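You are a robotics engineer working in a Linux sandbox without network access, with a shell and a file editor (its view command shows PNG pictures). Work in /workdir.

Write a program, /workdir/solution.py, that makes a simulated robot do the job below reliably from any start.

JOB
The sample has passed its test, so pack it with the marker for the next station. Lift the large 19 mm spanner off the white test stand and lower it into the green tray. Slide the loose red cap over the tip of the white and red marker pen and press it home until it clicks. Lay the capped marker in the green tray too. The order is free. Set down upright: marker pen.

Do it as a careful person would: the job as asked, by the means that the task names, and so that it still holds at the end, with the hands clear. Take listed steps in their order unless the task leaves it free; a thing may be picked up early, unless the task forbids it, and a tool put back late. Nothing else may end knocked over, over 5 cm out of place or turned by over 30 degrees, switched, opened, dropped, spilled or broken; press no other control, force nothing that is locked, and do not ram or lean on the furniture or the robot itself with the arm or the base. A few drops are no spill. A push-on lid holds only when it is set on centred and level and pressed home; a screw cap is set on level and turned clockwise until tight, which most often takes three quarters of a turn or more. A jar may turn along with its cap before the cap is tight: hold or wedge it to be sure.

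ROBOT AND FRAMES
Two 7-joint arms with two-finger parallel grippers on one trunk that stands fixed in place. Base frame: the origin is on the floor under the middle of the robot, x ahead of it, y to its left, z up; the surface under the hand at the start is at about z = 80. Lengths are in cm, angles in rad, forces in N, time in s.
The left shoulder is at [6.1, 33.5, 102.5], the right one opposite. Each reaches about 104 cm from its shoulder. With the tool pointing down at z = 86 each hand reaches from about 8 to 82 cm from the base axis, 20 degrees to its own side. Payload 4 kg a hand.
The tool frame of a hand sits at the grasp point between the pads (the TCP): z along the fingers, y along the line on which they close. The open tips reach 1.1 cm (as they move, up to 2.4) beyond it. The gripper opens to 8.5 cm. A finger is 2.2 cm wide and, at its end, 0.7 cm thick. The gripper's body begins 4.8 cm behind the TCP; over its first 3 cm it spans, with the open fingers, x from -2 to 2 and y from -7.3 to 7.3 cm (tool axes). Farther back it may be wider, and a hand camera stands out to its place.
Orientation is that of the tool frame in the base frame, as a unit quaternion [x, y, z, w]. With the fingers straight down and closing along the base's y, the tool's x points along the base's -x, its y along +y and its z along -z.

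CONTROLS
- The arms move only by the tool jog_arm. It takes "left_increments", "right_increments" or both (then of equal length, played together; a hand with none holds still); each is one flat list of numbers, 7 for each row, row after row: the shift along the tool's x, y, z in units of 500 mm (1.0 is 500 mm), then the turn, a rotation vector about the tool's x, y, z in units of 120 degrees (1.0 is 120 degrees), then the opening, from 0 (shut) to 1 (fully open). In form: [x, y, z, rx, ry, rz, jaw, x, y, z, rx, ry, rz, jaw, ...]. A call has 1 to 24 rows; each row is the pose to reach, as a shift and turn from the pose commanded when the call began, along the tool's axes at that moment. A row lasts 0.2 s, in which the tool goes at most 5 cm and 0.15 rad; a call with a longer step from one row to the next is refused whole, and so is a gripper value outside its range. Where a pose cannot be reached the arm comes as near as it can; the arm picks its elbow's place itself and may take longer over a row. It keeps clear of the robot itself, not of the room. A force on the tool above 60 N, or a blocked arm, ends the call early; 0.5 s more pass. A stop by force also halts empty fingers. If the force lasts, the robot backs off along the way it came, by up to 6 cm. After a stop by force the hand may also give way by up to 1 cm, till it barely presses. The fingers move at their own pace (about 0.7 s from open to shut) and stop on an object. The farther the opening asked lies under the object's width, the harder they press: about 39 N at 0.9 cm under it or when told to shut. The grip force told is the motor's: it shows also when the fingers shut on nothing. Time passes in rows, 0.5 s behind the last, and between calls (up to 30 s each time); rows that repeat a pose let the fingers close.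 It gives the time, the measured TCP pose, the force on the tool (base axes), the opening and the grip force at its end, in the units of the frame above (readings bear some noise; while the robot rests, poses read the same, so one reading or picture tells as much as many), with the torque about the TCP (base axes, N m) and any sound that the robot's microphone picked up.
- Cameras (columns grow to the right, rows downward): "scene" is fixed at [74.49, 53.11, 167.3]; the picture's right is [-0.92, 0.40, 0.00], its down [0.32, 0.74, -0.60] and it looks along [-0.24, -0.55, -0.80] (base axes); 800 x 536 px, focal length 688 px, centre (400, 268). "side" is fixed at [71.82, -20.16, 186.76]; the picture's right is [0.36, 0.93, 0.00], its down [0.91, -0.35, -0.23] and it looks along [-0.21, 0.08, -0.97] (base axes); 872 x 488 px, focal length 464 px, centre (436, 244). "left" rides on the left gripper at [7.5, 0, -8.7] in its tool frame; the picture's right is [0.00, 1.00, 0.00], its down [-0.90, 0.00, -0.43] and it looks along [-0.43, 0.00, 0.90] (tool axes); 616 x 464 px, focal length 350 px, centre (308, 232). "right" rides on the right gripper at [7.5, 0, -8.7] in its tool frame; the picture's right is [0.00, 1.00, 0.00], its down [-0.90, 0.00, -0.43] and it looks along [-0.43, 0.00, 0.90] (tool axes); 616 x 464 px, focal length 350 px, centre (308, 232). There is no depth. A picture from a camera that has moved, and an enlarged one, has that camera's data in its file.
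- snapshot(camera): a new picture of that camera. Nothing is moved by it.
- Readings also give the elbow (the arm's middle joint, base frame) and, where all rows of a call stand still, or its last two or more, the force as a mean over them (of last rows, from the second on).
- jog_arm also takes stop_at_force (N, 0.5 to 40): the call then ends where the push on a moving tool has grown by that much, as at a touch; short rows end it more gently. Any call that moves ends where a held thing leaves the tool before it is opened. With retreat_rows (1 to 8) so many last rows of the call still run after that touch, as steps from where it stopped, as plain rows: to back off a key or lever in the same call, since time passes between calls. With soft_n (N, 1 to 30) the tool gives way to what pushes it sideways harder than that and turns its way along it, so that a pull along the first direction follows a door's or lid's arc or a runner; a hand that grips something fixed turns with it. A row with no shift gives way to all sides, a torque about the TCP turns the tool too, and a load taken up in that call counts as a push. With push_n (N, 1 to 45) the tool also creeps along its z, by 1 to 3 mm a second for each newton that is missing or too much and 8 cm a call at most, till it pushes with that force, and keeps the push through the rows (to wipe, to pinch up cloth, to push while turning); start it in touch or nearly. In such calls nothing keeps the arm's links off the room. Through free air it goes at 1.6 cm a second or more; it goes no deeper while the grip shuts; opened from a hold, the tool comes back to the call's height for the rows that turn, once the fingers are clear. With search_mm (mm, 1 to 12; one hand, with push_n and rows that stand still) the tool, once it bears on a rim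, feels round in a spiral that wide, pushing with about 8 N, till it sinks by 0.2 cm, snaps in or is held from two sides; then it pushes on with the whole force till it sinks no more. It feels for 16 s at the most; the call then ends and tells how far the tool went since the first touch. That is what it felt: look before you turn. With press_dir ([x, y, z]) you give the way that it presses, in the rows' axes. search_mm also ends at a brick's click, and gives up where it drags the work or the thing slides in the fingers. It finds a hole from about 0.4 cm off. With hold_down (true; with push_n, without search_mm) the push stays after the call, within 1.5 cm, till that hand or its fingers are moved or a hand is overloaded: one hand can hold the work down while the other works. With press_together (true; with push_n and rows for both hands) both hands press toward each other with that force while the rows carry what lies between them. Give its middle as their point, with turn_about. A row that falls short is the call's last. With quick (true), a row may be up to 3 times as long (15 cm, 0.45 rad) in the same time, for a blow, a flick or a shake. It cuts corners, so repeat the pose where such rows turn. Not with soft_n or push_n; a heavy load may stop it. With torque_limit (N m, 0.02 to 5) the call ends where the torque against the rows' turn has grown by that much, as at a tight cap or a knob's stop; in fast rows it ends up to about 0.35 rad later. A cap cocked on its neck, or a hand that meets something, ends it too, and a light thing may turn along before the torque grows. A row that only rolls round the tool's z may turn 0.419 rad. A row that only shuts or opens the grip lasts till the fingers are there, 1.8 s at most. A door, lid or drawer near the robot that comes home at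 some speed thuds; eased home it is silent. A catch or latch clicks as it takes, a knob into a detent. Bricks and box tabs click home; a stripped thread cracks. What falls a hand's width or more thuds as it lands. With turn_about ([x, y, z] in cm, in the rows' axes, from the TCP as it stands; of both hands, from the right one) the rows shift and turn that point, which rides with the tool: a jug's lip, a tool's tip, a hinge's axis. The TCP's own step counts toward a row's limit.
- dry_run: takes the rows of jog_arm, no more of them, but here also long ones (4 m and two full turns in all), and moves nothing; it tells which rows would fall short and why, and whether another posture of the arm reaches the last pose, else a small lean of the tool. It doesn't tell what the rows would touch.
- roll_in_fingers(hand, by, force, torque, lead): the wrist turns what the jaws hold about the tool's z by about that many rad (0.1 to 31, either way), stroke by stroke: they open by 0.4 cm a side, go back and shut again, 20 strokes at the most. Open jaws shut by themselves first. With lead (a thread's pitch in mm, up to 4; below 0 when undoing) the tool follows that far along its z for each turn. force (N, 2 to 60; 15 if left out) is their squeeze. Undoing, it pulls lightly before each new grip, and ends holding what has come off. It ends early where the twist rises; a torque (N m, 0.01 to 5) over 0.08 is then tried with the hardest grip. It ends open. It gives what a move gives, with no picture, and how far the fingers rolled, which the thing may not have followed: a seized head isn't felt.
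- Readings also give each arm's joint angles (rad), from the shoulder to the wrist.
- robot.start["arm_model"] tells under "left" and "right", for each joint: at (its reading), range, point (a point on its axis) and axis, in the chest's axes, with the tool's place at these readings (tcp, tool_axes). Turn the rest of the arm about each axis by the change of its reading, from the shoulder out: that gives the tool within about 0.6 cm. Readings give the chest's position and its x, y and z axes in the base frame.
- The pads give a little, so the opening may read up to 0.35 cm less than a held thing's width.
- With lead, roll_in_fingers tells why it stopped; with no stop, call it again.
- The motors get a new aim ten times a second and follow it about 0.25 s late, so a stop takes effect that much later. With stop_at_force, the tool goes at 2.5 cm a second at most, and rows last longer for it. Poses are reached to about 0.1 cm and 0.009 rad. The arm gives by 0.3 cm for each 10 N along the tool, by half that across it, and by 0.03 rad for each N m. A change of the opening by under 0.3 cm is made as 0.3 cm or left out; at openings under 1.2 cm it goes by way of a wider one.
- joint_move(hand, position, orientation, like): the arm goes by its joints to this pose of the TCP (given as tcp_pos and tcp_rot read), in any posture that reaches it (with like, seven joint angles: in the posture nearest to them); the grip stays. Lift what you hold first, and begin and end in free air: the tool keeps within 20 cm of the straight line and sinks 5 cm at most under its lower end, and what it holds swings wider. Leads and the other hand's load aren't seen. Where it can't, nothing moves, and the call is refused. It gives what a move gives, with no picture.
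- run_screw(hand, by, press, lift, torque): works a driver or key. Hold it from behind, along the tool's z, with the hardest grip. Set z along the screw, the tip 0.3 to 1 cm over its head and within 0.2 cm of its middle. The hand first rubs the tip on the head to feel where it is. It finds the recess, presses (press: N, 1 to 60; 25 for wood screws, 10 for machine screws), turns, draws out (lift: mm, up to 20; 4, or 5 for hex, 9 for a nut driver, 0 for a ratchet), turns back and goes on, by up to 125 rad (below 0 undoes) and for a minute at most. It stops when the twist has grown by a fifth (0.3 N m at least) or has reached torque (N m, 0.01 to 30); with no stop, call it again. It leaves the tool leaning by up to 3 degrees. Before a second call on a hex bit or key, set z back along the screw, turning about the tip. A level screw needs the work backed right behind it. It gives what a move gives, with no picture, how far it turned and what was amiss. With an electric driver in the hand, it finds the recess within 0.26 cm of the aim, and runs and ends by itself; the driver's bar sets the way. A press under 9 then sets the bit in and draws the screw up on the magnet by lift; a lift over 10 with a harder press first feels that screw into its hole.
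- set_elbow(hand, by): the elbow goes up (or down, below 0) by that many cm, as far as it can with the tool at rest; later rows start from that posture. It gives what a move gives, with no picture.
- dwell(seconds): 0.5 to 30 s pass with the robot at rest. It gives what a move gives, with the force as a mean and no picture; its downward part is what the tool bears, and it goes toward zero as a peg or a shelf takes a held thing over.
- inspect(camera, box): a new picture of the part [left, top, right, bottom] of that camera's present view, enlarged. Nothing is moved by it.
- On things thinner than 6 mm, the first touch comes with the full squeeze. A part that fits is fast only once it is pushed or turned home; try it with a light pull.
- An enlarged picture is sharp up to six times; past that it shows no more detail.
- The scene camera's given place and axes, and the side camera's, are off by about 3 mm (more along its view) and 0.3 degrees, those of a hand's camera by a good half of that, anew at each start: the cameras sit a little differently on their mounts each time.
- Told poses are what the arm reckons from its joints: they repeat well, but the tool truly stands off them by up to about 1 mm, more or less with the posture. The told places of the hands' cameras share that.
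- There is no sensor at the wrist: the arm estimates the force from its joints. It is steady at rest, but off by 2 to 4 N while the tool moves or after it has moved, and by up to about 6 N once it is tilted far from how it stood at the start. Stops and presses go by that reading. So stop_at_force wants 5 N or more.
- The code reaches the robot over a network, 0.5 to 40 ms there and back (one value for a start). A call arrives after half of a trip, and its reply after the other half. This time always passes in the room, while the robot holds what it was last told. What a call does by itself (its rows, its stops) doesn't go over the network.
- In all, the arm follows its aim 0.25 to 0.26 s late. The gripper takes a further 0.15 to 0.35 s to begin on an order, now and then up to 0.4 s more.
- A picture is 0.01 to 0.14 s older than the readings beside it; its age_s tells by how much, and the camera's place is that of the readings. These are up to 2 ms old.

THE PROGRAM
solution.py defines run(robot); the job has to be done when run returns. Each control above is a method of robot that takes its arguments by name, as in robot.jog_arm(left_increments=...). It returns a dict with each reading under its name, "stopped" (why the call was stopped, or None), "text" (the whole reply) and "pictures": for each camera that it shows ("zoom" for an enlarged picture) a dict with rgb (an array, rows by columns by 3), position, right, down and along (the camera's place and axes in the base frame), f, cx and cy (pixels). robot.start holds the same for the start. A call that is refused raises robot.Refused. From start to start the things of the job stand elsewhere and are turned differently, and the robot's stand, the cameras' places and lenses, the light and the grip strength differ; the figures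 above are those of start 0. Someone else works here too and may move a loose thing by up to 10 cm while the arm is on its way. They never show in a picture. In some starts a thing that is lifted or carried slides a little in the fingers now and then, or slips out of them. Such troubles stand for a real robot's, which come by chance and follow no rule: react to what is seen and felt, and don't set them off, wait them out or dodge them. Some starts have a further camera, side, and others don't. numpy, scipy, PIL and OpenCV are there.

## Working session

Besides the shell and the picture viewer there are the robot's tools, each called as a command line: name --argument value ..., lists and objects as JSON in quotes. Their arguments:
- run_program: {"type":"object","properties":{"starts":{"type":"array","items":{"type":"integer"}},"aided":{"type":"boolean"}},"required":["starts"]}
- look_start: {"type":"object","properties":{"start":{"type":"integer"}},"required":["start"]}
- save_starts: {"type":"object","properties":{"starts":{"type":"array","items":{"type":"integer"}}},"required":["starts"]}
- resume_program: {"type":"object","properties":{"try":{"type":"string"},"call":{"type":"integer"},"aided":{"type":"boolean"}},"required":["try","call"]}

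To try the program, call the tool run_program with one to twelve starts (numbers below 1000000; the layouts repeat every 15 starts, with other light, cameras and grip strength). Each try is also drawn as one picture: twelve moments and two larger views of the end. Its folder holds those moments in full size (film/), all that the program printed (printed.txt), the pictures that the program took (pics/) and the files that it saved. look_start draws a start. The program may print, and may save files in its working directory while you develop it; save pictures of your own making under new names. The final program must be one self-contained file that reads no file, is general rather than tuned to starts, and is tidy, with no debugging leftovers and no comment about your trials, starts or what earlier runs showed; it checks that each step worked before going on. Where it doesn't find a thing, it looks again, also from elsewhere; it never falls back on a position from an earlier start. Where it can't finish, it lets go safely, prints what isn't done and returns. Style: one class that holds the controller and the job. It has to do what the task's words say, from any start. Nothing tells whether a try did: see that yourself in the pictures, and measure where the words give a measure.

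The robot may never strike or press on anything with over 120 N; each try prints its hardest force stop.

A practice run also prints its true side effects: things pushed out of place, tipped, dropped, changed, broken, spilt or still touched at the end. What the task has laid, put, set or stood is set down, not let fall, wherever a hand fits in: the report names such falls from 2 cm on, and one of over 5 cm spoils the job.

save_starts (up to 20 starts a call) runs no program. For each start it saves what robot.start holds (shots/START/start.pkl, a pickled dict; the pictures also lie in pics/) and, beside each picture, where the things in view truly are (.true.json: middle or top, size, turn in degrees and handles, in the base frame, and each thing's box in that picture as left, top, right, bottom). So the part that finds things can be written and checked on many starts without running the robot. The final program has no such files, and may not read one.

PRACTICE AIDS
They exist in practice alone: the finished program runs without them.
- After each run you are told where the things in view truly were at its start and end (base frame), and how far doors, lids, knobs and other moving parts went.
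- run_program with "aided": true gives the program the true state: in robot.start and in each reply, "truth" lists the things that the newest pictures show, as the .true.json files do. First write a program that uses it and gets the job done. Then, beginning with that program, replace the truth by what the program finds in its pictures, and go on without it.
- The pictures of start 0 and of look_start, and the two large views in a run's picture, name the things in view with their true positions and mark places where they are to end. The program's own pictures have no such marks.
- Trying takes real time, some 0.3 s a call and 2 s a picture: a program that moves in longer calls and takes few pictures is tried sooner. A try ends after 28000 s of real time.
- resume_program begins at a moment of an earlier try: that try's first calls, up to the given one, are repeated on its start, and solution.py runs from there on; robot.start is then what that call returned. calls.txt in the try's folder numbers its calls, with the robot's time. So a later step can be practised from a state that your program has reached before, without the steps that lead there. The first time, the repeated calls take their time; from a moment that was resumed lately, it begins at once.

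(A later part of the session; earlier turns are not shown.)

```bash
cd /workdir; ls; cat dev/build.sh; cat src/a_head.py
```

```text
__pycache__
dev
pics
runs
shots
solution.py
src
src_v1
src_v2
src_v3
start0
#!/bin/sh
cd /workdir
cat src/a_head.py src/b_job.py > solution.py
[ "$1" = dev ] && cat src/hooks.py $2 >> solution.py
python3 -m py_compile solution.py && wc -l solution.py
"""Cap the marker and pack it, with the spanner, into the green tray.

Lengths are in cm. A pose is a 4 x 4 matrix. A thing's x axis is its long one: toward
the marker's tip, the cap's closed end or the spanner's open jaw. The capped marker is
called the pen.
"""
from itertools import product

import cv2
import numpy as np
from numpy.linalg import inv, norm
from scipy import fft, ndimage
from scipy.spatial.distance import cdist
from scipy.spatial.transform import Rotation

X, Y, Z = np.eye(3)
BENCH = 80.0
AREA = np.array([[30.0, -65.0], [100.0, 75.0]])     # the part of the room that is searched
RIGHTMOST = -59                                     # the hands stay to the left of this y
CLUTTER = 11                                        # how tall unknown things are taken to be
MARGIN = 1.5                                        # room that is kept round a moving hand
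SIDE = {"left": 1, "right": -1}
OTHER = {"left": "right", "right": "left"}
OPEN = 8.5
UPPER_ARM, FOREARM, HAND = 42.1, 31.4, 31.0
PLAIN_POSTURE = [0, 0.4, 0, 1.3, 0, 1.4, 0]         # joint angles with the elbow up and nothing wound
BARRED = 1000                                       # the cost of what can't be done
STANDOFF = 12                                       # from how far a hand closes in on a thing
# Lookouts for the left camera (mirrored for the right one): its place and what it looks at.
POSTS = [((63, 12, BENCH + 42), (68, 13)), ((64, 42, BENCH + 38), (70, 48)),
         ((58, 5, BENCH + 34), (58, 0)), ((54, 8, BENCH + 36), (58, -25))]
PARKING = ((60, 41, BENCH + 40), (61, 34))

RED, GREEN, PLAIN = range(3)                        # what an outline encloses
# Round things as cylinders along x: from, to, radius, colour.
BARREL = [(-5.9, -5.1, 0.9, RED), (-5.1, 2.8, 0.9, PLAIN)]
ROUND = {
    "marker": BARREL + [(2.8, 4.9, 0.65, PLAIN), (4.9, 5.9, 0.2, RED)],
    "pen": BARREL + [(2.9, 7.3, 0.9, RED)],
    "cap": [(-2.2, 2.2, 0.9, RED)],
}
CAP_AT_NIB, CAP_HOME = 8.1, 5.1                     # places of the cap along the marker
CAP_FRONT = -0.6                                    # up to here the cap sticks out of the fingers
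LYING = {"marker": 0.9, "pen": 0.9, "cap": 0.9, "spanner": 0.5}     # height of the long axis
# How lying things are gripped: the places along them, the best place, the best lean in
# degrees, and the costs of having the camera toward +x and toward -x.
LYING_GRASPS = {"marker": (np.arange(-4.5, 1.6, 0.5), 0.5, 0, (0, 1)), "cap": ([0.3, 0.6], 0.6, 35, (3, 0)),
                "pen": (np.arange(1, 6), 5, 35, (0, 0.5)), "spanner": (np.arange(-7, 6, 0.5), 0, 0, (0, 0))}
TRAY = np.array([13.5, 10.0, 6.0])                  # half length, half width, height
TRAY_WALL, TRAY_FLOOR = 0.3, 0.4
PLATE_TOP, PAD_TOP, PAD_RADIUS = 83.8, 85.15, 3.05  # the test stand's plate and its rubber pad
# The test stand's measuring head and post, as balls, from the top of the pad.
STAND = np.array([(0, -1.6, 11, 1.6), (0, -1.9, 13, 1.9), (4.2, -1.3, 18.5, 3.8), (4.2, -1, 13, 2.5),
                  (8, 0, 13.5, 2.5), (12, 1.5, 13.5, 2.5), *((16, 2.8, z, 3) for z in range(7, 30, 4))])
BALANCE = 0.8                                       # where the spanner's weight bears on the pad
SEEN = {"marker": 0.14, "pen": 0.17, "cap": 0.27, "spanner": 0.15, "tray": 0.14}    # least match


def unit(v):
    return v / np.maximum(norm(v, axis=-1, keepdims=True), 1e-9)


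def pose(place=(0, 0, 0), turn=(0, 0, 0)):
    """The pose (or poses) of a place and a rotation vector."""
    rotation = Rotation.from_rotvec(turn).as_matrix()
    result = np.zeros(np.broadcast_shapes(np.shape(place)[:-1], rotation.shape[:-2]) + (4, 4))
    result[..., :3, :3], result[..., :3, 3], result[..., 3, 3] = rotation, place, 1
    return result


def turned(axis, degrees):
    return pose(turn=np.multiply.outer(np.radians(degrees), axis))


def carried(poses, points):
    """Points given in the frame of each pose, in the frame that the poses are given in."""
    return points @ np.swapaxes(poses[..., :3, :3], -1, -2) + poses[..., None, :3, 3]


def moved(change, balls):
    return np.column_stack([carried(change, balls[:, :3]), balls[:, 3]])


def raised(poses, height):
    return pose((0, 0, height)) @ poses


def backed(tools, distance):
    return tools @ pose((0, 0, -distance))


def gap_between(a, b):
    """The distance and the angle in degrees between poses."""
    change = inv(a) @ b
    cosine = (np.trace(change, axis1=-2, axis2=-1) - 2) / 2
    return norm(change[..., :3, 3], axis=-1), np.degrees(np.arccos(np.clip(cosine, -1, 1)))


def swing(start, end):
    """The shortest turn from one direction to another, as a rotation vector."""
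    axis = np.cross(start, end)
    return unit(axis) * np.arctan2(norm(axis), start @ end)


def stands(thing):
    return thing[..., 2, 0] > 0.97


def propped(thing):
    return (abs(thing[..., 2, 0]) > 0.01) & ~stands(thing)


def hand_balls(opening):
    """The gripper, its camera and the wrist as balls (x, y, z, radius) in the tool's frame."""
    tip, half = finger_tip(opening), opening / 2
    finger = [(x, half + 0.35, tip - z, 0.45) for x in (-0.65, 0.65) for z in (0.45, 1.8, 3.2)]
    finger += [(0, half + 1.2, tip - 4.8, 1.4), (0, 3.2 + 0.6 * half, tip - 6.6, 1.4),
               (0, 4.8 + 0.25 * half, -6.5, 1.5), (0, 3.4, -8.5, 2.0), (6, 2.2, -15.5, 3.0)]
    body = [(0, 0, -8.5, 3.6), (0, 0, -12, 3.9), (-4.2, 0, -9.2, 2.0), (-4.2, 0, -11.5, 2.0),
            (8, 0, -10, 2.4), *((0, 0, -z, 4.7) for z in range(16, 35, 4))]
    return np.vstack([finger, np.multiply(finger, (1, -1, 1, 1)), body])


def finger_tip(opening):
    return 2.4 - 1.3 * (opening / OPEN) ** 2


def thing_balls(name):
    if name == "spanner":
        return np.array([(*point[:2], 0, 0.35) for point in OUTLINES[name][0][::2]])
    start, end = ROUND[name][0][0], ROUND[name][-1][1]
    return np.array([(x, 0, 0, 0.9) for x in np.linspace(start + 0.9, end - 0.9, 7)])


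def project(picture, points):
    """Pixel places of points; not a number behind the camera."""
    local = (points - picture["position"]) @ picture["axes"]
    scale = picture["f"] / np.where(local[..., 2:] > 1, local[..., 2:], np.nan)
    return local[..., :2] * scale + (picture["cx"] - 0.5, picture["cy"] - 0.5)


def sample(image, pixels):
    """The image's values at a 2-D array of pixel places; not a number outside it."""
    pixels = np.nan_to_num(pixels, nan=-9).astype(np.float32)
    return cv2.remap(image, pixels, None, cv2.INTER_LINEAR, borderValue=(np.nan,) * 4)


def in_view(picture, points):
    pixels = project(picture, points)
    return ((pixels > 0) & (pixels < picture["rgb"].shape[1::-1])).all(axis=-1)


def outline(name):
    """Points, tangents, colours and part numbers along a thing's edges.

    The edges run anticlockwise round what they enclose, as seen from the thing's +z.
    Of the rims of a round thing, only the half on that side is given.
    """
    def arc(centre, first, second, start, end, count):
        angles = np.radians(np.linspace(start, end, count + 1))[:, None]
        return centre + first * np.cos(angles) + second * np.sin(angles)

    parts = []
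    for start, end, radius, colour in ROUND.get(name, ()):
        edge = np.linspace((start, -radius, 0), (end, -radius, 0), 5 + int(2 * (end - start)))
        sides = [edge, edge[::-1] * (1, -1, 1)]
        rim = 0.94 * radius
        rims = [arc(s * X, rim * Z, way * rim * Y, -70, 70, 2 + int(7 * radius))
                for s, way in ((start, -1), (end, 1)) if colour == RED]
        groups = [[stroke] for stroke in sides + rims] if rims and end - start > 2 else [sides + rims]
        parts += [(colour, strokes) for strokes in groups]
    if name == "spanner":
        shaft = np.linspace((-9.5, 0.52, 0), (7, 0.78, 0), 21)
        half = [shaft[:11], shaft[10:], arc(10.65 * X, 2 * X, 2 * Y, 55, 160, 10)]
        ring = [arc(-11.45 * X + 0.15 * Z, 1.43 * X, 1.43 * Y, a, a + 90, 5) for a in range(45, 360, 90)]
        root = arc(11.1 * X, X, Y, 115, 245, 7)
        parts = [(PLAIN, [stroke]) for stroke in (*half, *(h * (1, -1, 1) for h in half), *ring, root)]
    if name == "jaw":       # the spanner's open jaw is slanted, which tells its two faces apart
        flats = [np.linspace((0, y, 0), (1.7, y, 0), 8) for y in (-1.1, -0.95, -0.8, 0.8, 0.95, 1.1)]
        parts = [(PLAIN, [carried(pose(11 * X) @ turned(Z, -15), flat) for flat in flats])]
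    if name == "tray":
        corners = np.array([(1, 1), (-1, 1), (-1, -1), (1, -1)]) * TRAY[:2]
        parts = [(GREEN, [np.linspace((*corners[i - 1], z), (*corners[i], z), 13) for z in (0, TRAY[2])])
                 for i in range(4)]
    rows = [((a + b) / 2, unit(b - a), colour, number)
            for number, (colour, strokes) in enumerate(parts)
            for stroke in strokes for a, b in zip(stroke, stroke[1:])]
    return [np.array(column) for column in zip(*rows)]


OUTLINES = {name: outline(name) for name in (*LYING, "jaw", "tray")}


def prepared(picture):
    """A picture with its layers: redness, greenness and the doubled direction of its edges."""
    r, g, b = cv2.split(cv2.GaussianBlur(picture["rgb"].astype(np.float32), (0, 0), 0.7))
    shades = cv2.merge([np.log(r + g + b + 60), np.log((g + 20) / (r + 20))])
    shades -= cv2.GaussianBlur(shades, (0, 0), 2.5)
    slope = np.gradient(shades, axis=1) + 1j * np.gradient(shades, axis=0)
    power = (abs(slope) ** 2).sum(axis=-1).astype(np.float32)
    edges = (slope ** 2).sum(axis=-1) / (power / 2 + cv2.GaussianBlur(power, (0, 0), 2.5) + 0.015 ** 2)
    layers = np.dstack([np.clip(3.5 * (r - np.maximum(g, b)) / (r + 40) - 0.1, 0, 1),
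                        np.clip(8 * (g - np.maximum(r, b)) / (g + 30) - 0.5, 0, 1),
                        edges.real, edges.imag]).astype(np.float32)
    axes = np.column_stack([picture[key] for key in ("right", "down", "along")])
    return dict(picture, layers={0: layers}, axes=axes)


def blurred(picture, pixels):
    """The picture's layers blurred by about so many pixels, and the blur that was used."""
    blur = 2.0 ** np.clip(np.round(np.log2(pixels)), 0, 5)
    if blur not in picture["layers"]:
        picture["layers"][blur] = cv2.GaussianBlur(picture["layers"][0], (0, 0), blur)
    return picture["layers"][blur], blur


def evidence(name, poses, picture, slack):
    """How well each outline point, at each pose, lies on an edge of its kind (up to 1)."""
    points, tangents, colours, _ = OUTLINES[name]
    if name in ROUND:
        eye = carried(inv(poses), picture["position"][None])[:, 0]
        poses = poses @ pose(turn=np.outer(np.arctan2(-eye[:, 1], eye[:, 2]), X))
        # An end that faces the camera is bounded by the far half of its rim.
        first, last = ROUND[name][0][0], ROUND[name][-1][1]
        facing = np.isclose(points[:, 0], np.clip(eye[:, :1], first, last))
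        mirror = np.where(facing[..., None], (1, 1, -1), 1)
        points, tangents = points * mirror, tangents * mirror
    pixels = project(picture, carried(poses, points))
    along = unit(project(picture, carried(poses, points + 0.1 * tangents)) - pixels)
    distance = np.median(norm(poses[:, :3, 3] - picture["position"], axis=1))
    layers, blur = blurred(picture, slack * picture["f"] / distance)
    across = along[..., ::-1] * (-1, 1)
    step = sample(layers, pixels - 1.5 * blur * across) - sample(layers, pixels + 1.5 * blur * across)
    edge = sample(layers, pixels)[..., 2:] @ (1, -1j) * (across @ (1, 1j)) ** 2
    return np.choose(colours, (step[..., RED], step[..., GREEN], edge.real * blur ** 0.3))


def pooled(views):
    """The mean over the views that show a point, counting for less where they are few."""
    return np.nansum(views, axis=0) / (np.isfinite(views).sum(axis=0) + 0.5)


def combined(parts, weights=None):
    """One score from those of a thing's parts, which is high only where all are seen."""
    return np.exp(np.average(np.log(np.maximum(parts, 0) + 0.03), axis=0, weights=weights)) - 0.03


def match(name, poses, pictures, slack=0.1, up_to=np.inf, covered=None):
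    """How well the pictures show the thing, up to a place along its x, at each pose.

    Some of its parts may lie outside the pictures or, but for a marker's tail, at covered points.
    """
    views = np.array([evidence(name, poses, picture, slack) for picture in pictures])
    points, _, _, parts = OUTLINES[name]
    if covered:
        views[:, covered(carried(poses, points)) & ((points[:, 0] > 0) | (name == "spanner"))] = np.nan
    used = points[:, 0] < up_to
    members = used & (parts == np.unique(parts[used])[:, None])
    members = members / members.sum(axis=1, keepdims=True)
    shown = members @ np.isfinite(views).any(axis=0).T + 1e-6
    return combined(members @ pooled(views).T / shown, shown) * np.minimum(shown.mean(axis=0) / 0.6, 1) ** 2


def fit(name, guess, pictures, spread, slack=0.4, frame=None, **limits):
    """The pose near the guess that matches best.

    The spread is in cm along, and degrees about, the axes of the frame, or else of the guess.
    """
    def varied(draws):
        return frame @ pose(*np.hsplit(draws * spread, 2)) @ inv(frame) @ guess

    frame = guess if frame is None else frame
    random = np.random.default_rng(0)
    spread = np.array(spread) * np.repeat((1, np.pi / 180), 3)
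    mean, cover = np.zeros(6), np.eye(6)
    for step in np.geomspace(slack, 0.05, 14):
        draws = np.clip(random.multivariate_normal(mean, cover, 160), -4, 4)
        scores = match(name, varied(draws), pictures, step, **limits)
        best = draws[np.argsort(0.0005 * (draws ** 2).sum(axis=1) - scores)[:20]]
        cover = 0.3 * cover + 0.7 * (best - mean).T @ (best - mean) / len(best)
        mean = best.mean(axis=0)
    return varied(mean)


def level_grid(cell, height, area=AREA):
    axes = [np.arange(low, high, cell) for low, high in area.T]
    return np.stack(np.meshgrid(*axes, height, indexing="ij"), axis=-1)


def patches(pictures, colour, height, area):
    """Where the patches of a colour would be if they were at that height."""
    places = []
    for picture in pictures:
        mask = (picture["layers"][0][..., colour] > 0.5).astype(np.uint8)
        _, _, stats, centres = cv2.connectedComponentsWithStats(mask)
        for count, centre in zip(stats[1:, cv2.CC_STAT_AREA], centres[1:]):
            ray = picture["axes"] @ (*(centre + 0.5 - (picture["cx"], picture["cy"])), picture["f"])
            size = (height - picture["position"][2]) / ray[2]
            place = picture["position"] + size * ray
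            sized = 0.15 < count * size ** 2 < 30 if colour == RED else count * size ** 2 > 60
            if (size > 0 and sized and (np.clip(place[:2], *area) == place[:2]).all()
                    and all(norm(place - known) > 0.4 for known in places)):
                places.append(place)
    return places


def spanner_guesses(pictures, height, area, cell=0.4):
    """The level poses at that height where the edges of all pictures best form a spanner."""
    grid = level_grid(cell, height, area)[:, :, 0]
    views = []
    for picture in pictures:
        pixels = project(picture, grid)
        layers, _ = blurred(picture, 0.15 * picture["f"] / max(picture["position"][2] - height, 5))
        edges = sample(layers, pixels)[..., 2:] @ (1, 1j)
        normal = np.sqrt(edges).conj()
        slope = [(normal * (np.gradient(pixels, axis=i) @ (1, 1j))).real for i in (0, 1)]
        views.append(abs(edges) * np.exp(2j * np.arctan2(slope[1], slope[0])))
    size = [fft.next_fast_len(n) for n in grid.shape[:2]]
    spectrum = fft.fft2(pooled(views).astype(np.complex64), size)
    points, tangents, _, parts = OUTLINES["spanner"]
    headings = np.arange(0, 360, 3)
    scores = []
    for spin in np.exp(1j * np.radians(headings)):
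        places = np.round(points @ (1, 1j, 0) * spin / cell)
        stencils = np.zeros((parts.max() + 1, *size), np.complex64)
        np.add.at(stencils, (parts, places.real.astype(int), places.imag.astype(int)),
                  -(tangents @ (1, 1j, 0) * spin) ** 2 / np.bincount(parts)[parts])
        scores.append(combined(fft.ifft2(spectrum * fft.fft2(stencils).conj()).real))
    scores = np.array(scores)[:, :len(grid), :grid.shape[1]]
    best = scores.max(axis=0)
    peaks = np.argwhere(best == ndimage.maximum_filter(best, 9))
    peaks = peaks[np.argsort(-best[tuple(peaks.T)])[:6]]
    return [pose(grid[i, j]) @ turned(Z, headings[scores[:, i, j].argmax()]) for i, j in peaks]


def guesses(name, pictures, area):
    """Poses in the area at which the pictures may show the thing: level, propped up or upright."""
    if name == "tray":
        return [pose((*place[:2], BENCH)) @ turned(Z, heading) for heading in range(0, 180, 15)
                for place in patches(pictures, GREEN, BENCH + TRAY[2] / 2, area)]
    found = []
    if name == "spanner":
        leans = [pose(end * X) @ turned(Z, heading) @ turned(Y, np.sign(end) * rise) @ pose(-end * X)
                 for end, heading, rise in product((-12, 11.5), range(-6, 7, 3), range(6, 49, 6))]
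        for floor in (BENCH, BENCH + 2, PLATE_TOP, PAD_TOP):
            for guess in spanner_guesses(pictures, floor + 0.6, area):
                found.extend(guess @ [np.eye(4), *leans])
        return found
    headings = turned(Z, np.arange(0, 360, 15 if name == "cap" else 5))
    first, last = ROUND[name][0][0], ROUND[name][-1][1]
    rises = range(-45, 61, 15) if name == "pen" else [0]
    for middle in [(start + end) / 2 for start, end, _, colour in ROUND[name] if colour == RED]:
        for floor, rise in [(PLATE_TOP, 0), (BENCH, 90), *((BENCH, rise) for rise in rises)]:
            sine = np.sin(np.radians(rise))
            height = floor + LYING[name] * np.sqrt(1 - sine ** 2) + middle * sine - min(first * sine, last * sine)
            turns = headings[:1 if rise == 90 else None] @ turned(Y, -rise) @ pose(-middle * X)
            for place in patches(pictures, RED, height + 0.2, area):
                found.extend(pose(place) @ turns)
    return found


def hollowness(cap, picture):
    """How much darker the middle of the cap's end at -x is than its rim (0 for the closed end)."""
    radii = np.array([0.15, 0.3, 0.45, 0.8])[:, None, None]
    rings = radii * turned(X, np.arange(0, 360, 15))[:, :3, 2] + ROUND["cap"][0][0] * X
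    red = sample(picture["rgb"][..., 0].astype(np.float32), project(picture, carried(cap, rings)))
    return 1 - np.percentile(red[:3], 25) / np.median(red[3])


def tray_pixels(picture, tray):
    """Which pixels show the tray."""
    corners = np.array(list(product((-1, 1), (-1, 1), (0, 1)))) * (TRAY + 0.5)
    pixels = project(picture, carried(tray, corners))
    hull = np.zeros(picture["rgb"].shape[:2], np.uint8)
    if np.isfinite(pixels).all():
        cv2.fillConvexPoly(hull, cv2.convexHull(pixels.astype(np.int32)), 1)
    return (hull > 0) & (picture["layers"][0][..., GREEN] > 0.5)


def bare_pixels(picture, seeds):
    """Which pixels show the bare bench: those joined to the seeds by an even, like colour."""
    shades = np.log(cv2.GaussianBlur(picture["rgb"].astype(np.float32), (0, 0), 1.2) + 20)
    pixels = project(picture, seeds[None])
    seen = np.isfinite(sample(shades, pixels)[0, :, 0])
    if seen.sum() < 30:
        return np.zeros(shades.shape[:2], bool)
    at = tuple(np.round(pixels[0, seen]).astype(int).T[::-1])
    shades -= np.median(shades[at], axis=0)
    light = shades.mean(axis=-1)
    slope = np.hypot(*np.gradient(light - cv2.GaussianBlur(light, (0, 0), 4)))
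    like = (norm(shades - light[..., None], axis=-1) < 0.06) & (light > -0.7) & (slope < 0.008)
    labels, _ = ndimage.label(ndimage.binary_opening(like, iterations=2))
    seeded = np.bincount(labels[at], minlength=labels.max() + 1) >= min(0.08 * seen.sum(), 25)
    return ndimage.binary_dilation(seeded[labels] & (labels > 0), iterations=2)


def seen_through(pictures, masks, points):
    """Whether at least two of the pictures have their mask behind each point of a grid."""
    rows = points.reshape(len(points), -1, 3)
    votes = sum(sample(mask.astype(np.float32), project(picture, rows)) > 0.5
                for picture, mask in zip(pictures, masks))
    return votes.reshape(points.shape[:-1]) >= 2
```

```bash
cd /workdir; wc src/*.py; sed -n 1,480p src/b_job.py
```

```text
  402  2794 20236 src/a_head.py
 1019  6204 54089 src/b_job.py
   73   634  5090 src/hooks.py
    7    14   154 src/x_cap.py
   26   119  1088 src/x_drop.py
    7    19   176 src/x_flip.py
 1534  9784 80833 total


class Packer:
    """The controller and the job. A step that doesn't work out raises RuntimeError."""

    def __init__(self, robot):
        self.robot = robot
        self.now = robot.start
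        self.opening = {hand: min(self.now[hand + "_width"], OPEN) for hand in SIDE}
        self.shoulder = {
            hand: self.now["chest position"]
            + np.dot(self.now["arm_model"][hand]["point"][1], self.now["chest axes"]) for hand in SIDE}
        self.first_pictures = {name: prepared(p) for name, p in self.now["pictures"].items()}
        self.first_tools = {hand: self.tool(hand) for hand in SIDE}
        self.held = dict.fromkeys(SIDE)     # hand -> the name of what it holds
        self.grip = {}                      # hand -> that thing's pose in the tool's frame
        self.rests = {}                     # name -> pose, of the things whose place is known
        self.lost = {}                      # name -> where it was last, of the others
        self.missing = []                   # a name for each search that was in vain
        self.set_down = set()               # what was set down by hand, rather than let fall
        self.failed = []                    # poses, of tools and things, that didn't work out
        self.capped = False
        self.clicked = False
        self.face_down = False              # whether the spanner was last seen upside down
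        self.pad = None                     # the top of the test stand's pad
        self.bare = None                    # map of the bare bench
        self.front = None                   # x of its front edge
        self.field = None                   # distances to the things that stand on it

    # ---- Moving ----

    def tool(self, hand):
        turn = Rotation.from_quat(self.now[hand + "_tcp_rot"]).as_rotvec()
        return pose(self.now[hand + "_tcp_pos"], turn)

    def held_pose(self, hand):
        return self.tool(hand) @ self.grip[hand]

    def rows(self, hand, path):
        steps = inv(self.tool(hand)) @ np.array(path)
        turns = Rotation.from_matrix(steps[:, :3, :3]).as_rotvec()
        for before, turn in zip(turns, turns[1:]):
            if norm(turn - before) > np.pi:     # keep counting past a half turn
                turn -= 2 * np.pi * unit(turn)
        jaws = np.full((len(steps), 1), self.opening[hand] / OPEN)
        rows = np.hstack([steps[:, :3, 3] / 50, turns / np.radians(120), jaws])
        return {hand + "_increments": rows.ravel().tolist()}

    def jog(self, hand, path, **options):
        """Play a path, a pose a row. Returns why it was stopped, if it was."""
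        for first in range(0, len(path), 22):
            rows = path[first:first + 22]
            self.now = self.robot.jog_arm(**self.rows(hand, rows), **options)
            heard = "".join(self.now["text"].split("heard")[1:])
            self.clicked |= "snap" in heard or "click" in heard
            self.check_holds()
            if self.now["stopped"]:
                return self.now["stopped"]
            distance, angle = gap_between(self.tool(hand), rows[-1])
            if "out of reach" in self.now["text"] and (distance > 0.7 or angle > 3):
                return "out of reach"
        return None

    def check_holds(self):
        for hand, name in self.held.items():
            if name and self.now[hand + "_width"] < 0.8:
                self.held[hand] = None
                self.lost[name] = self.held_pose(hand)[:3, 3]
                raise RuntimeError(f"the {name} slipped out of the {hand} hand")

    def follow(self, hand, path):
        """Play a path; if it is stopped, come a little way back along it."""
        passed = np.vstack([[self.tool(hand)], path])
        trouble = self.jog(hand, path)
        if trouble:
            reached = np.argmin(np.add(*gap_between(self.tool(hand), passed)))
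            self.jog(hand, self.line(hand, self.tool(hand), passed[max(reached - 3, 0)], 1.2))
            raise RuntimeError(f"the {hand} arm didn't get there ({trouble})")

    def posture(self, hand, tools):
        """The arm's stretch, its wrist's bend and roll and its upper arm's lean, with the elbow up."""
        arm = backed(tools, HAND)[..., :3, 3] - self.shoulder[hand]
        stretch, line = norm(arm, axis=-1, keepdims=True), unit(arm)
        cosine = np.clip((FOREARM ** 2 + stretch ** 2 - UPPER_ARM ** 2) / (2 * FOREARM * stretch), -1, 1)
        forearm = line * cosine - unit(Z - line * line[..., 2:]) * np.sqrt(1 - cosine ** 2)
        x, y, z = np.einsum("...ji,...j->i...", tools[..., :3, :3], forearm)
        lean = ((arm - FOREARM * forearm) * unit(line * (1, 1, 0))).sum(axis=-1) / UPPER_ARM
        return stretch[..., 0], np.arccos(np.clip(z, -1, 1)), -SIDE[hand] * np.arctan2(y, x), lean

    def strain(self, hand, tools):
        """A cost that grows toward the limits of the arm, and as its wrist comes near the bench."""
        stretch, bend, roll, lean = self.posture(hand, tools)
        excess = [(stretch - 66) / 7, (40 - stretch) / 5, (bend - 1.75) / 0.3, (0.45 - bend) / 0.25,
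                  (abs(roll) - 1.6) / 1.5, (abs(roll) - 2.3) / 0.35, (0.3 - lean) / 0.2,
                  (BENCH + 15 - backed(tools, HAND)[..., 2, 3]) / 3]
        beyond = (stretch > 71.8) | (bend > 2.0) | (abs(roll) > 2.85)
        return (np.maximum(excess, 0) ** 2).sum(axis=0) + BARRED * beyond

    def line(self, hand, start, end, pace):
        """Poses along a straight line; the hand rolls the way round that its wrist allows."""
        lean = swing(start[:3, 2], end[:3, 2])
        rest = inv(pose(turn=lean) @ start) @ end
        short = np.arctan2(rest[1, 0], rest[0, 0])
        unturned = gap_between(start, self.tool(hand))[1] < 5
        wrist = self.now[hand + "_joint angles"][6] if unturned else self.posture(hand, start)[2]
        paths = []
        for roll in (short, short - np.copysign(2 * np.pi, short)):
            turn = np.hypot(norm(lean), roll)
            count = max(norm(end[:3, 3] - start[:3, 3]) / pace, turn / min(pace / 20, 0.125))
            shares = np.linspace(0, 1, int(count) + 2)[1:, None]
            paths.append(pose(turn=shares * lean) @ start @ pose(turn=shares * roll * Z))
            paths[-1][:, :3, 3] = start[:3, 3] + shares * (end - start)[:3, 3]
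            if abs(roll) < 0.3 or abs(np.unwrap([wrist, *self.posture(hand, paths[-1])[2]])[-1]) < np.pi + 0.01:
                return paths[-1]
        return paths[0]

    def move(self, hand, goal, pace=1.2):
        self.follow(hand, self.line(hand, self.tool(hand), goal, pace))

    def feel(self, hand, goal, pace=0.5):
        """Move straight toward the goal until something is touched. Returns the way left."""
        for _ in range(3):
            start = self.tool(hand)
            if not self.jog(hand, self.line(hand, start, goal, pace), stop_at_force=6):
                return 0.0
            rest = gap_between(self.tool(hand), goal)[0]
            if rest < 1 or gap_between(start, self.tool(hand))[0] < 0.6:
                break
        return rest

    def set_opening(self, hand, opening):
        self.opening[hand] = opening
        self.jog(hand, [self.tool(hand)])

    # ---- Keeping clear ----

    def tray_depth(self, points):
        """How far inside the tray's inner walls points are, seen from above."""
        if "tray" not in self.rests:
            return np.full(points.shape[:-1], -99.0)
        local = carried(inv(self.rests["tray"]), points)
        return (TRAY[:2] - TRAY_WALL - abs(local[..., :2])).min(axis=-1)

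    def room(self, points):
        """The distance from points to what stands fixed on the bench."""
        if self.field is None:
            return np.full(points.shape[:-1], 99.0)
        cells = np.moveaxis(points - (*AREA[0], BENCH + 0.5), -1, 0)
        room = ndimage.map_coordinates(self.field, cells, order=1, mode="nearest")
        return np.maximum(room, self.tray_depth(points) + 1)

    def loose_balls(self, without=None):
        return [moved(thing, thing_balls(name))
                for name, thing in self.rests.items() if name in LYING and name != without]

    def balls(self, hand, opening=None):
        """The hand and what it holds as balls in the tool's frame."""
        balls = hand_balls(opening or max(self.opening[hand], self.now[hand + "_width"]))
        if self.held[hand]:
            balls = np.vstack([balls, moved(self.grip[hand], thing_balls(self.held[hand]))])
        return balls

    def clearance(self, points, without=None, others=()):
        """The distance from points to all that is on the bench, but for one thing, and to other balls."""
        wall = np.hypot(abs(self.tray_depth(points) + TRAY_WALL / 2) - TRAY_WALL / 2,
                        np.maximum(points[..., 2] - BENCH - TRAY[2], 0))
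        room = np.min([wall, self.room(points), points[..., 1] - RIGHTMOST], axis=0)
        others = [*others, *self.loose_balls(without)]
        if self.pad is not None:
            others.append(STAND + (*self.pad, 0))
        for balls in others:
            gaps = cdist(points.reshape(-1, 3), balls[:, :3]) - balls[:, 3]
            room = np.minimum(room, gaps.min(axis=1).reshape(room.shape))
        return room

    def crowding(self, hand, tools, opening=None, target=None, low=False, alone=False):
        """By how much the hand at each pose lacks its margin to the things round it.

        The target is not kept clear of, nor is the other arm if alone; low lets the hand
        come down to the bench.
        """
        balls, mate = self.balls(hand, opening), OTHER[hand]
        points = carried(tools, balls[:, :3])
        wrist = backed(self.tool(mate), HAND)[:3, 3]
        arm = [moved(self.tool(mate), self.balls(mate)) + (0, 0, 0, 1),
               np.linspace((*wrist, 8), (*self.now[mate + "_elbow"], 8), 5)]
        room = np.minimum(self.clearance(points, target, () if alone else arm),
                          points[..., 2] - BENCH + low * MARGIN)
        return np.maximum(MARGIN - (room - balls[:, 3]).min(axis=-1), 0)

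    def ways(self, hand, goal):
        """Paths up, over and down to the goal; they may swerve, and turn a long load on the way."""
        def through(*poses):
            return np.vstack([self.line(hand, a, b, pace) for a, b in zip(poses, poses[1:])])

        start = self.tool(hand)
        pace = 2.0 if self.held[hand] else 3.2
        twists = (0, 20, -20, 40, -40) if self.held[hand] == "spanner" else [0]
        for rise in (0, 2, 4, 6, 8, 11, 14, 18, 23):
            height = min(start[2, 3], goal[2, 3]) + rise
            first, last = (raised(end, max(height - end[2, 3], 0)) for end in (start, goal))
            up, over, down = through(start, first), through(first, last), through(last, goal)
            yield np.vstack([up, over, down])
            thirds = over[[len(over) // 4, len(over) * 2 // 3]]
            aside = np.cross((last - first)[:3, 3], Z)
            for swerve, twist in product((0, 0.12, -0.12, 0.25, -0.25), twists):
                if (swerve or twist) and len(over) > 3:
                    bends = turned(Z, twist) @ thirds
                    bends[:, :3, 3] = thirds[:, :3, 3] + swerve * aside
                    yield np.vstack([up, through(first, *bends, last), down])
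            if not self.held[hand] and rise in (0, 11):
                yield np.vstack([up, through(first, self.home(hand), goal)])

    def hazard(self, hand, path):
        """A cost for carrying a load high, near the bench's edge or over things it could fall on."""
        load = carried(path @ self.grip[hand], thing_balls(self.held[hand])[:, :3])
        below = load * (1, 1, 0) + (BENCH + 8) * Z
        over_things = np.maximum(4.5 - self.room(below).min(axis=1), self.near("pen", below, 4))
        by_edge = np.maximum(self.front + 8 - load[..., 0].mean(axis=1), 0)
        return 0.15 * load[..., 2].max() + (0.04 * np.maximum(over_things, 0) ** 2 + 0.05 * by_edge).sum()

    def home(self, hand):
        return pose((50, 26 * SIDE[hand], BENCH + 26)) @ turned(X, 180)

    def route(self, hand, goal, onward=(), careful=True):
        """The best path to the goal that the arm can follow; careful ones touch nothing."""
        ends = np.array([self.tool(hand), goal])
        at_ends = self.crowding(hand, ends)
        options = []
        for path in self.ways(hand, goal):
            places = path[:, :3, 3]
            crowding = self.crowding(hand, path)
            allowed = ((cdist(places, ends[:, :3, 3]) < 8) * at_ends).max(axis=1) + 0.2
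            if careful and (crowding > np.maximum(allowed, MARGIN - 0.3)).any():
                continue
            cost = (3 * (crowding ** 2).sum() + 3 * (self.strain(hand, path) >= BARRED).sum()
                    + 0.03 * norm(np.diff(places, axis=0), axis=1).sum())
            if self.held[hand]:
                cost += self.hazard(hand, path)
            if self.held[hand] == "spanner":    # it may sag
                cost += 0.2 * (self.crowding(hand, raised(path, -2)) ** 2).sum()
            options.append((cost, path))
        options.sort(key=lambda option: option[0])
        for _, path in options[:2] + options[4:12:6]:
            picks = np.unique(np.linspace(0, len(path) - 1, 23).round().astype(int))
            if "short" not in self.robot.dry_run(**self.rows(hand, [*path[picks], *onward]))["text"]:
                return path
        return None

    def untwist(self, hand):
        """Bring an arm into a plain posture, high over the bench. Returns whether it did."""
        joints = abs(np.array(self.now[hand + "_joint angles"]))
        if joints[[0, 2, 4, 6]].max() < (1.8 if self.held[hand] else 0.8):
            return False
        home, tool = self.home(hand), self.tool(hand)
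        shift = (home - tool)[:3, 3]
        for aloft in (pose(shift) @ tool, raised(tool, max(shift[2], 0))):
            path = self.route(hand, aloft)
            if path is not None:
                self.follow(hand, path)
                self.now = self.robot.joint_move(
                    hand=hand, position=home[:3, 3].tolist(), like=PLAIN_POSTURE,
                    orientation=Rotation.from_matrix(home[:3, :3]).as_quat().tolist())
                self.check_holds()
                return True
        return False

    def go(self, hand, goal):
        path = self.route(hand, goal)
        if path is None and self.untwist(hand):
            path = self.route(hand, goal)
        if path is None and not self.held[hand]:
            path = self.route(hand, goal, careful=False)
        if path is None:
            raise RuntimeError(f"the {hand} hand has no free way")
        self.follow(hand, path)

    def misgiving(self, tools):
        """A cost for being like poses that didn't work out."""
        gaps = [gap_between(failed, tools) for failed in self.failed]
        return sum(4 * np.exp(-(distance / 2) ** 2 - (angle / 15) ** 2) for distance, angle in gaps)

    def approach(self, hand, tools, standoffs, costs, limit=25, **clearance):
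        """Go to the standoff of the best of these poses. Returns its index, or None if none is good."""
        distance, angle = gap_between(self.tool(hand), standoffs)
        costs = (costs + self.strain(hand, tools) + self.strain(hand, standoffs) / 3
                 + self.misgiving(tools) + distance / 200 + angle / 400)
        best = np.argsort(costs)[:1500]
        for share, weight in ((0, 2), (0.3, 1), (0.6, 1), (1, 1)):
            passing = tools[best] + share * (standoffs[best] - tools[best])
            costs[best] += weight * self.crowding(hand, passing, low=True, **clearance) ** 2
        best = best[np.argsort(costs[best])]
        best = best[costs[best] <= limit]
        best = [best[rank] for rank in (0, 1, 4, 12, 30, 70) if rank < len(best)]
        for last_try in (False, True):
            for index in best:
                path = self.route(hand, standoffs[index], [tools[index]])
                if path is not None:
                    self.follow(hand, path)
                    return index
            if last_try or not (best and self.untwist(hand)):
                return None

    def make_way(self, hand, point):
        """Take a hand out of the way of the other one, which is to work at the point."""
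        if not self.held[hand]:
            self.park(hand)
        elif SIDE[hand] * (self.tool(hand)[1, 3] - point[1]) < 17:
            ahead, aside, up = np.array(list(product((7, 11, 15), (19, 23, 28), (6, 9, 13, 19)))).T
            tools = np.tile(self.tool(hand), (len(up), 1, 1))
            tools[:, :3, 3] = np.column_stack([self.front + ahead, point[1] + SIDE[hand] * aside, BENCH + up])
            self.approach(hand, tools, tools, up / 6 + abs(ahead - 12) / 8 + abs(aside - 23) / 8)

    # ---- Looking ----

    def camera(self, hand):
        """The present place and lens of a hand's camera."""
        first = self.first_pictures[hand]
        change = self.tool(hand) @ inv(self.first_tools[hand])
        return dict(first, position=carried(change, first["position"][None])[0],
                    axes=change[:3, :3] @ first["axes"])

    def snapshot(self, camera):
        return prepared(self.robot.snapshot(camera=camera)["pictures"][camera])

    def look(self, point, radius, hands=SIDE):
        """Pictures of the point's surroundings from each hand's camera that has it in view."""
        pictures = []
        for hand in hands:
            camera = self.camera(hand)
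            if not in_view(camera, point):
                continue
            size, pixel = camera["rgb"].shape[1::-1], project(camera, point)
            half = radius * camera["f"] / norm(point - camera["position"])
            if half > size[1] / 2.5:
                pictures.append(self.snapshot(hand))
            else:
                box = np.clip([pixel - half, pixel + half], 0, size).astype(int).ravel().tolist()
                pictures.append(prepared(self.robot.inspect(camera=hand, box=box)["pictures"]["zoom"]))
        return pictures

    def aiming(self, hand, eye, target):
        """The tool's pose at which its camera looks from the eye at the target."""
        along = unit(np.subtract(target, eye))
        right = unit(np.cross(along, Z + unit((eye - self.shoulder[hand]) * (1, 1, 0))))
        first = self.first_pictures[hand]
        wanted, known = pose(eye), pose(first["position"])
        wanted[:3, :3] = np.column_stack([right, np.cross(along, right), along])
        known[:3, :3] = first["axes"]
        return wanted @ inv(known) @ self.first_tools[hand]

    def take_post(self, hand, eye, target):
        """Bring an empty hand's camera to a lookout given for the left side."""
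        mirror = (1, SIDE[hand], 1)
        goal = self.aiming(hand, np.multiply(eye, mirror), np.multiply((*target, BENCH), mirror))
        if gap_between(self.tool(hand), goal)[0] > 1:
            self.opening[hand] = OPEN
            self.go(hand, goal)

    def park(self, hand):
        if not self.held[hand]:
            self.take_post(hand, *PARKING)

    def watch(self, hand, point, distances=(33, 42, 52, 62), leans=(10, 22, 35, 50), sides=range(0, 360, 30),
              unlike=()):
        """Point an empty hand's camera at the point: near, steeply, and unlike these pictures."""
        distance, lean, side = np.array(list(product(distances, leans, sides))).T
        eyes = point + distance[:, None] * (turned(Z, side) @ turned(Y, lean))[:, :3, 2]
        tools = np.array([self.aiming(hand, eye, point) for eye in eyes])
        crossed = np.maximum(24 - SIDE[hand] * (eyes[:, 1] - self.tool(OTHER[hand])[1, 3]), 0)
        costs = distance / 20 + lean / 40 + crossed / 3
        for picture in unlike:
            costs += np.maximum(0.5 - norm(unit(eyes - point) - unit(picture["position"] - point), axis=1), 0) * 30
        self.opening[hand] = OPEN
        return self.approach(hand, tools, tools, costs) is not None

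    def sweep(self, posts):
        """Pictures from the empty hands at each of these lookouts and from their parking places."""
        pictures = []
        for hand in SIDE:
            if not self.held[hand]:
                for eye, target in (*posts, PARKING):
                    self.attempt(self.take_post, hand, eye, target)
                    pictures.append(self.snapshot(hand))
        return pictures

    def ground(self, points):
        """The height of the highest known surface below each point."""
        depth = self.tray_depth(points)
        level = BENCH + TRAY_FLOOR * (depth > 0)
        off = 0 if self.pad is None else norm((points - self.pad)[..., :2], axis=-1)
        for top, over in ((PLATE_TOP, off < 12), (PAD_TOP, off < PAD_RADIUS + 1.3),
                          (BENCH + TRAY[2], abs(depth + TRAY_WALL / 2) < 0.8)):
            level[over & (points[..., 2] > top - 0.5)] = top
        return level

    def covered(self, points):
        """Which points lie on the bench under something."""
        return (self.room(points) < 0) & (points[..., 2] < BENCH + 2.5)

    def can_rest(self, name, poses):
        """At which poses the thing is on the bench, not inside anything and, if tilted, borne by something."""
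        points = carried(poses, thing_balls(name)[:, :3])
        buried = self.room(points) < -0.3
        in_plate = (self.room(points * (1, 1, 0)) < -1.2) & (abs(points[..., 2] - PLATE_TOP + 1) < 0.8)
        aloft = points[..., 2] > points[..., 2].min(axis=1, keepdims=True) + 0.7
        touching = (self.clearance(points, name) < 2.2) | (points[..., 2] - self.ground(points) < 0.9)
        borne = (aloft & touching).any(axis=1) & (buried.mean(axis=1) < 0.3) & (in_plate.sum(axis=1) < 2)
        on_bench = (poses[:, 0, 3] > self.front - 2) | (self.tray_depth(poses[:, :3, 3]) > 0)
        return on_bench & np.where(propped(poses), borne, buried.mean(axis=1) < 0.7)

    def refined(self, name, guess, pictures):
        """The resting pose near a guess that fits the pictures best, and how well it does."""
        if name == "tray":
            found = fit(name, guess, pictures, (2.5, 2.5, 0, 0, 0, 8), 2.0)
            return found, match(name, found[None], pictures, 0.5)[0]
        points = carried(guess, thing_balls(name)[:, :3])
        low = points[points[:, 2].argmin()]
        height = self.ground(low[None] if abs(guess[2, 0]) > 0.01 else points).max() + LYING[name]
        guess = raised(guess, height - low[2])
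        frame = pose((*low[:2], height) if propped(guess) else guess[:3, 3],
                     np.arctan2(-guess[0, 1], guess[1, 1]) * Z)
        spread = (0.4, 0.4, 0, 0, 4 * propped(guess), 0 if stands(guess) else 8 if name == "cap" else 3)
        found = fit(name, guess, pictures, spread, frame=frame, covered=self.covered)
        score = match(name, found[None], pictures, 0.15, covered=self.covered)[0]
        if propped(guess):
            rise = np.sign(guess[2, 0]) * found[2, 0] * np.ptp(thing_balls(name)[:, 0])
            score *= 0.85 * (rise > 1.2 and self.can_rest(name, found[None])[0])
        return found, score

    def candidates(self, name, pictures, area):
        """The few most likely poses, each unlike the others, of the thing in the area.

        As heights are unknown, a small thing must be wholly in view, and mostly in two pictures.
        """
        poses = np.array(guesses(name, pictures, area)).reshape(-1, 4, 4)
        if name != "tray":
            views = sum(in_view(picture, carried(poses, thing_balls(name)[:, :3])) for picture in pictures)
            poses = poses[(views > 0).all(axis=1) & ((views > 1).mean(axis=1) > 0.4)]
            poses = poses[~propped(poses) if self.field is None else self.can_rest(name, poses)]
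        slack = 2.0 if name == "tray" else 0.35
        scores = [match(name, poses[i:i + 2000], pictures, slack, covered=self.covered)
                  for i in range(0, len(poses), 2000)]
        poses = poses[np.argsort(-np.concatenate([[], *scores]))]
        chosen = []
        for rest in (poses[~propped(poses)], poses[propped(poses)]):
            for _ in range(4):
                if len(rest):
                    chosen.append(rest[0])
                    distance, angle = gap_between(rest[0], rest)
                    rest = rest[(distance > 1.2) | (angle > 12)]
        return chosen

    def search(self, name, pictures, area=AREA):
        """Note where the pictures show the thing at rest: where it was, or else in the area.

        Returns whether they do.
        """
        def likelihood(found):
            unseen = self.covered(carried(found[0], OUTLINES[name][0])).mean()
            return found[1] * (1.3 - unseen) / (8 + self.misgiving(found[0]))

        best, score, known = None, 0, self.rests.pop(name, None)
        if known is not None:
            self.lost[name] = known[:3, 3]
            if pictures:
                best, score = self.refined(name, known, pictures)
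        if len(pictures) > (name != "tray") and score < 1.4 * SEEN[name]:
            fits = [self.refined(name, guess, pictures) for guess in self.candidates(name, pictures, area)]
            other, other_score = max(fits, key=likelihood, default=(None, 0))
            if score < max(SEEN[name], 0.75 * other_score):
                best, score = other, other_score
        if score >= SEEN[name]:
            self.rests[name] = best
        return name in self.rests

    def look_for(self, name, pictures=None):
        """Search round the place where the thing was last. Returns whether it is there."""
        point = self.rests[name][:3, 3] if name in self.rests else self.lost[name]
        area = point[:2] + np.array([[-25], [25]])
```

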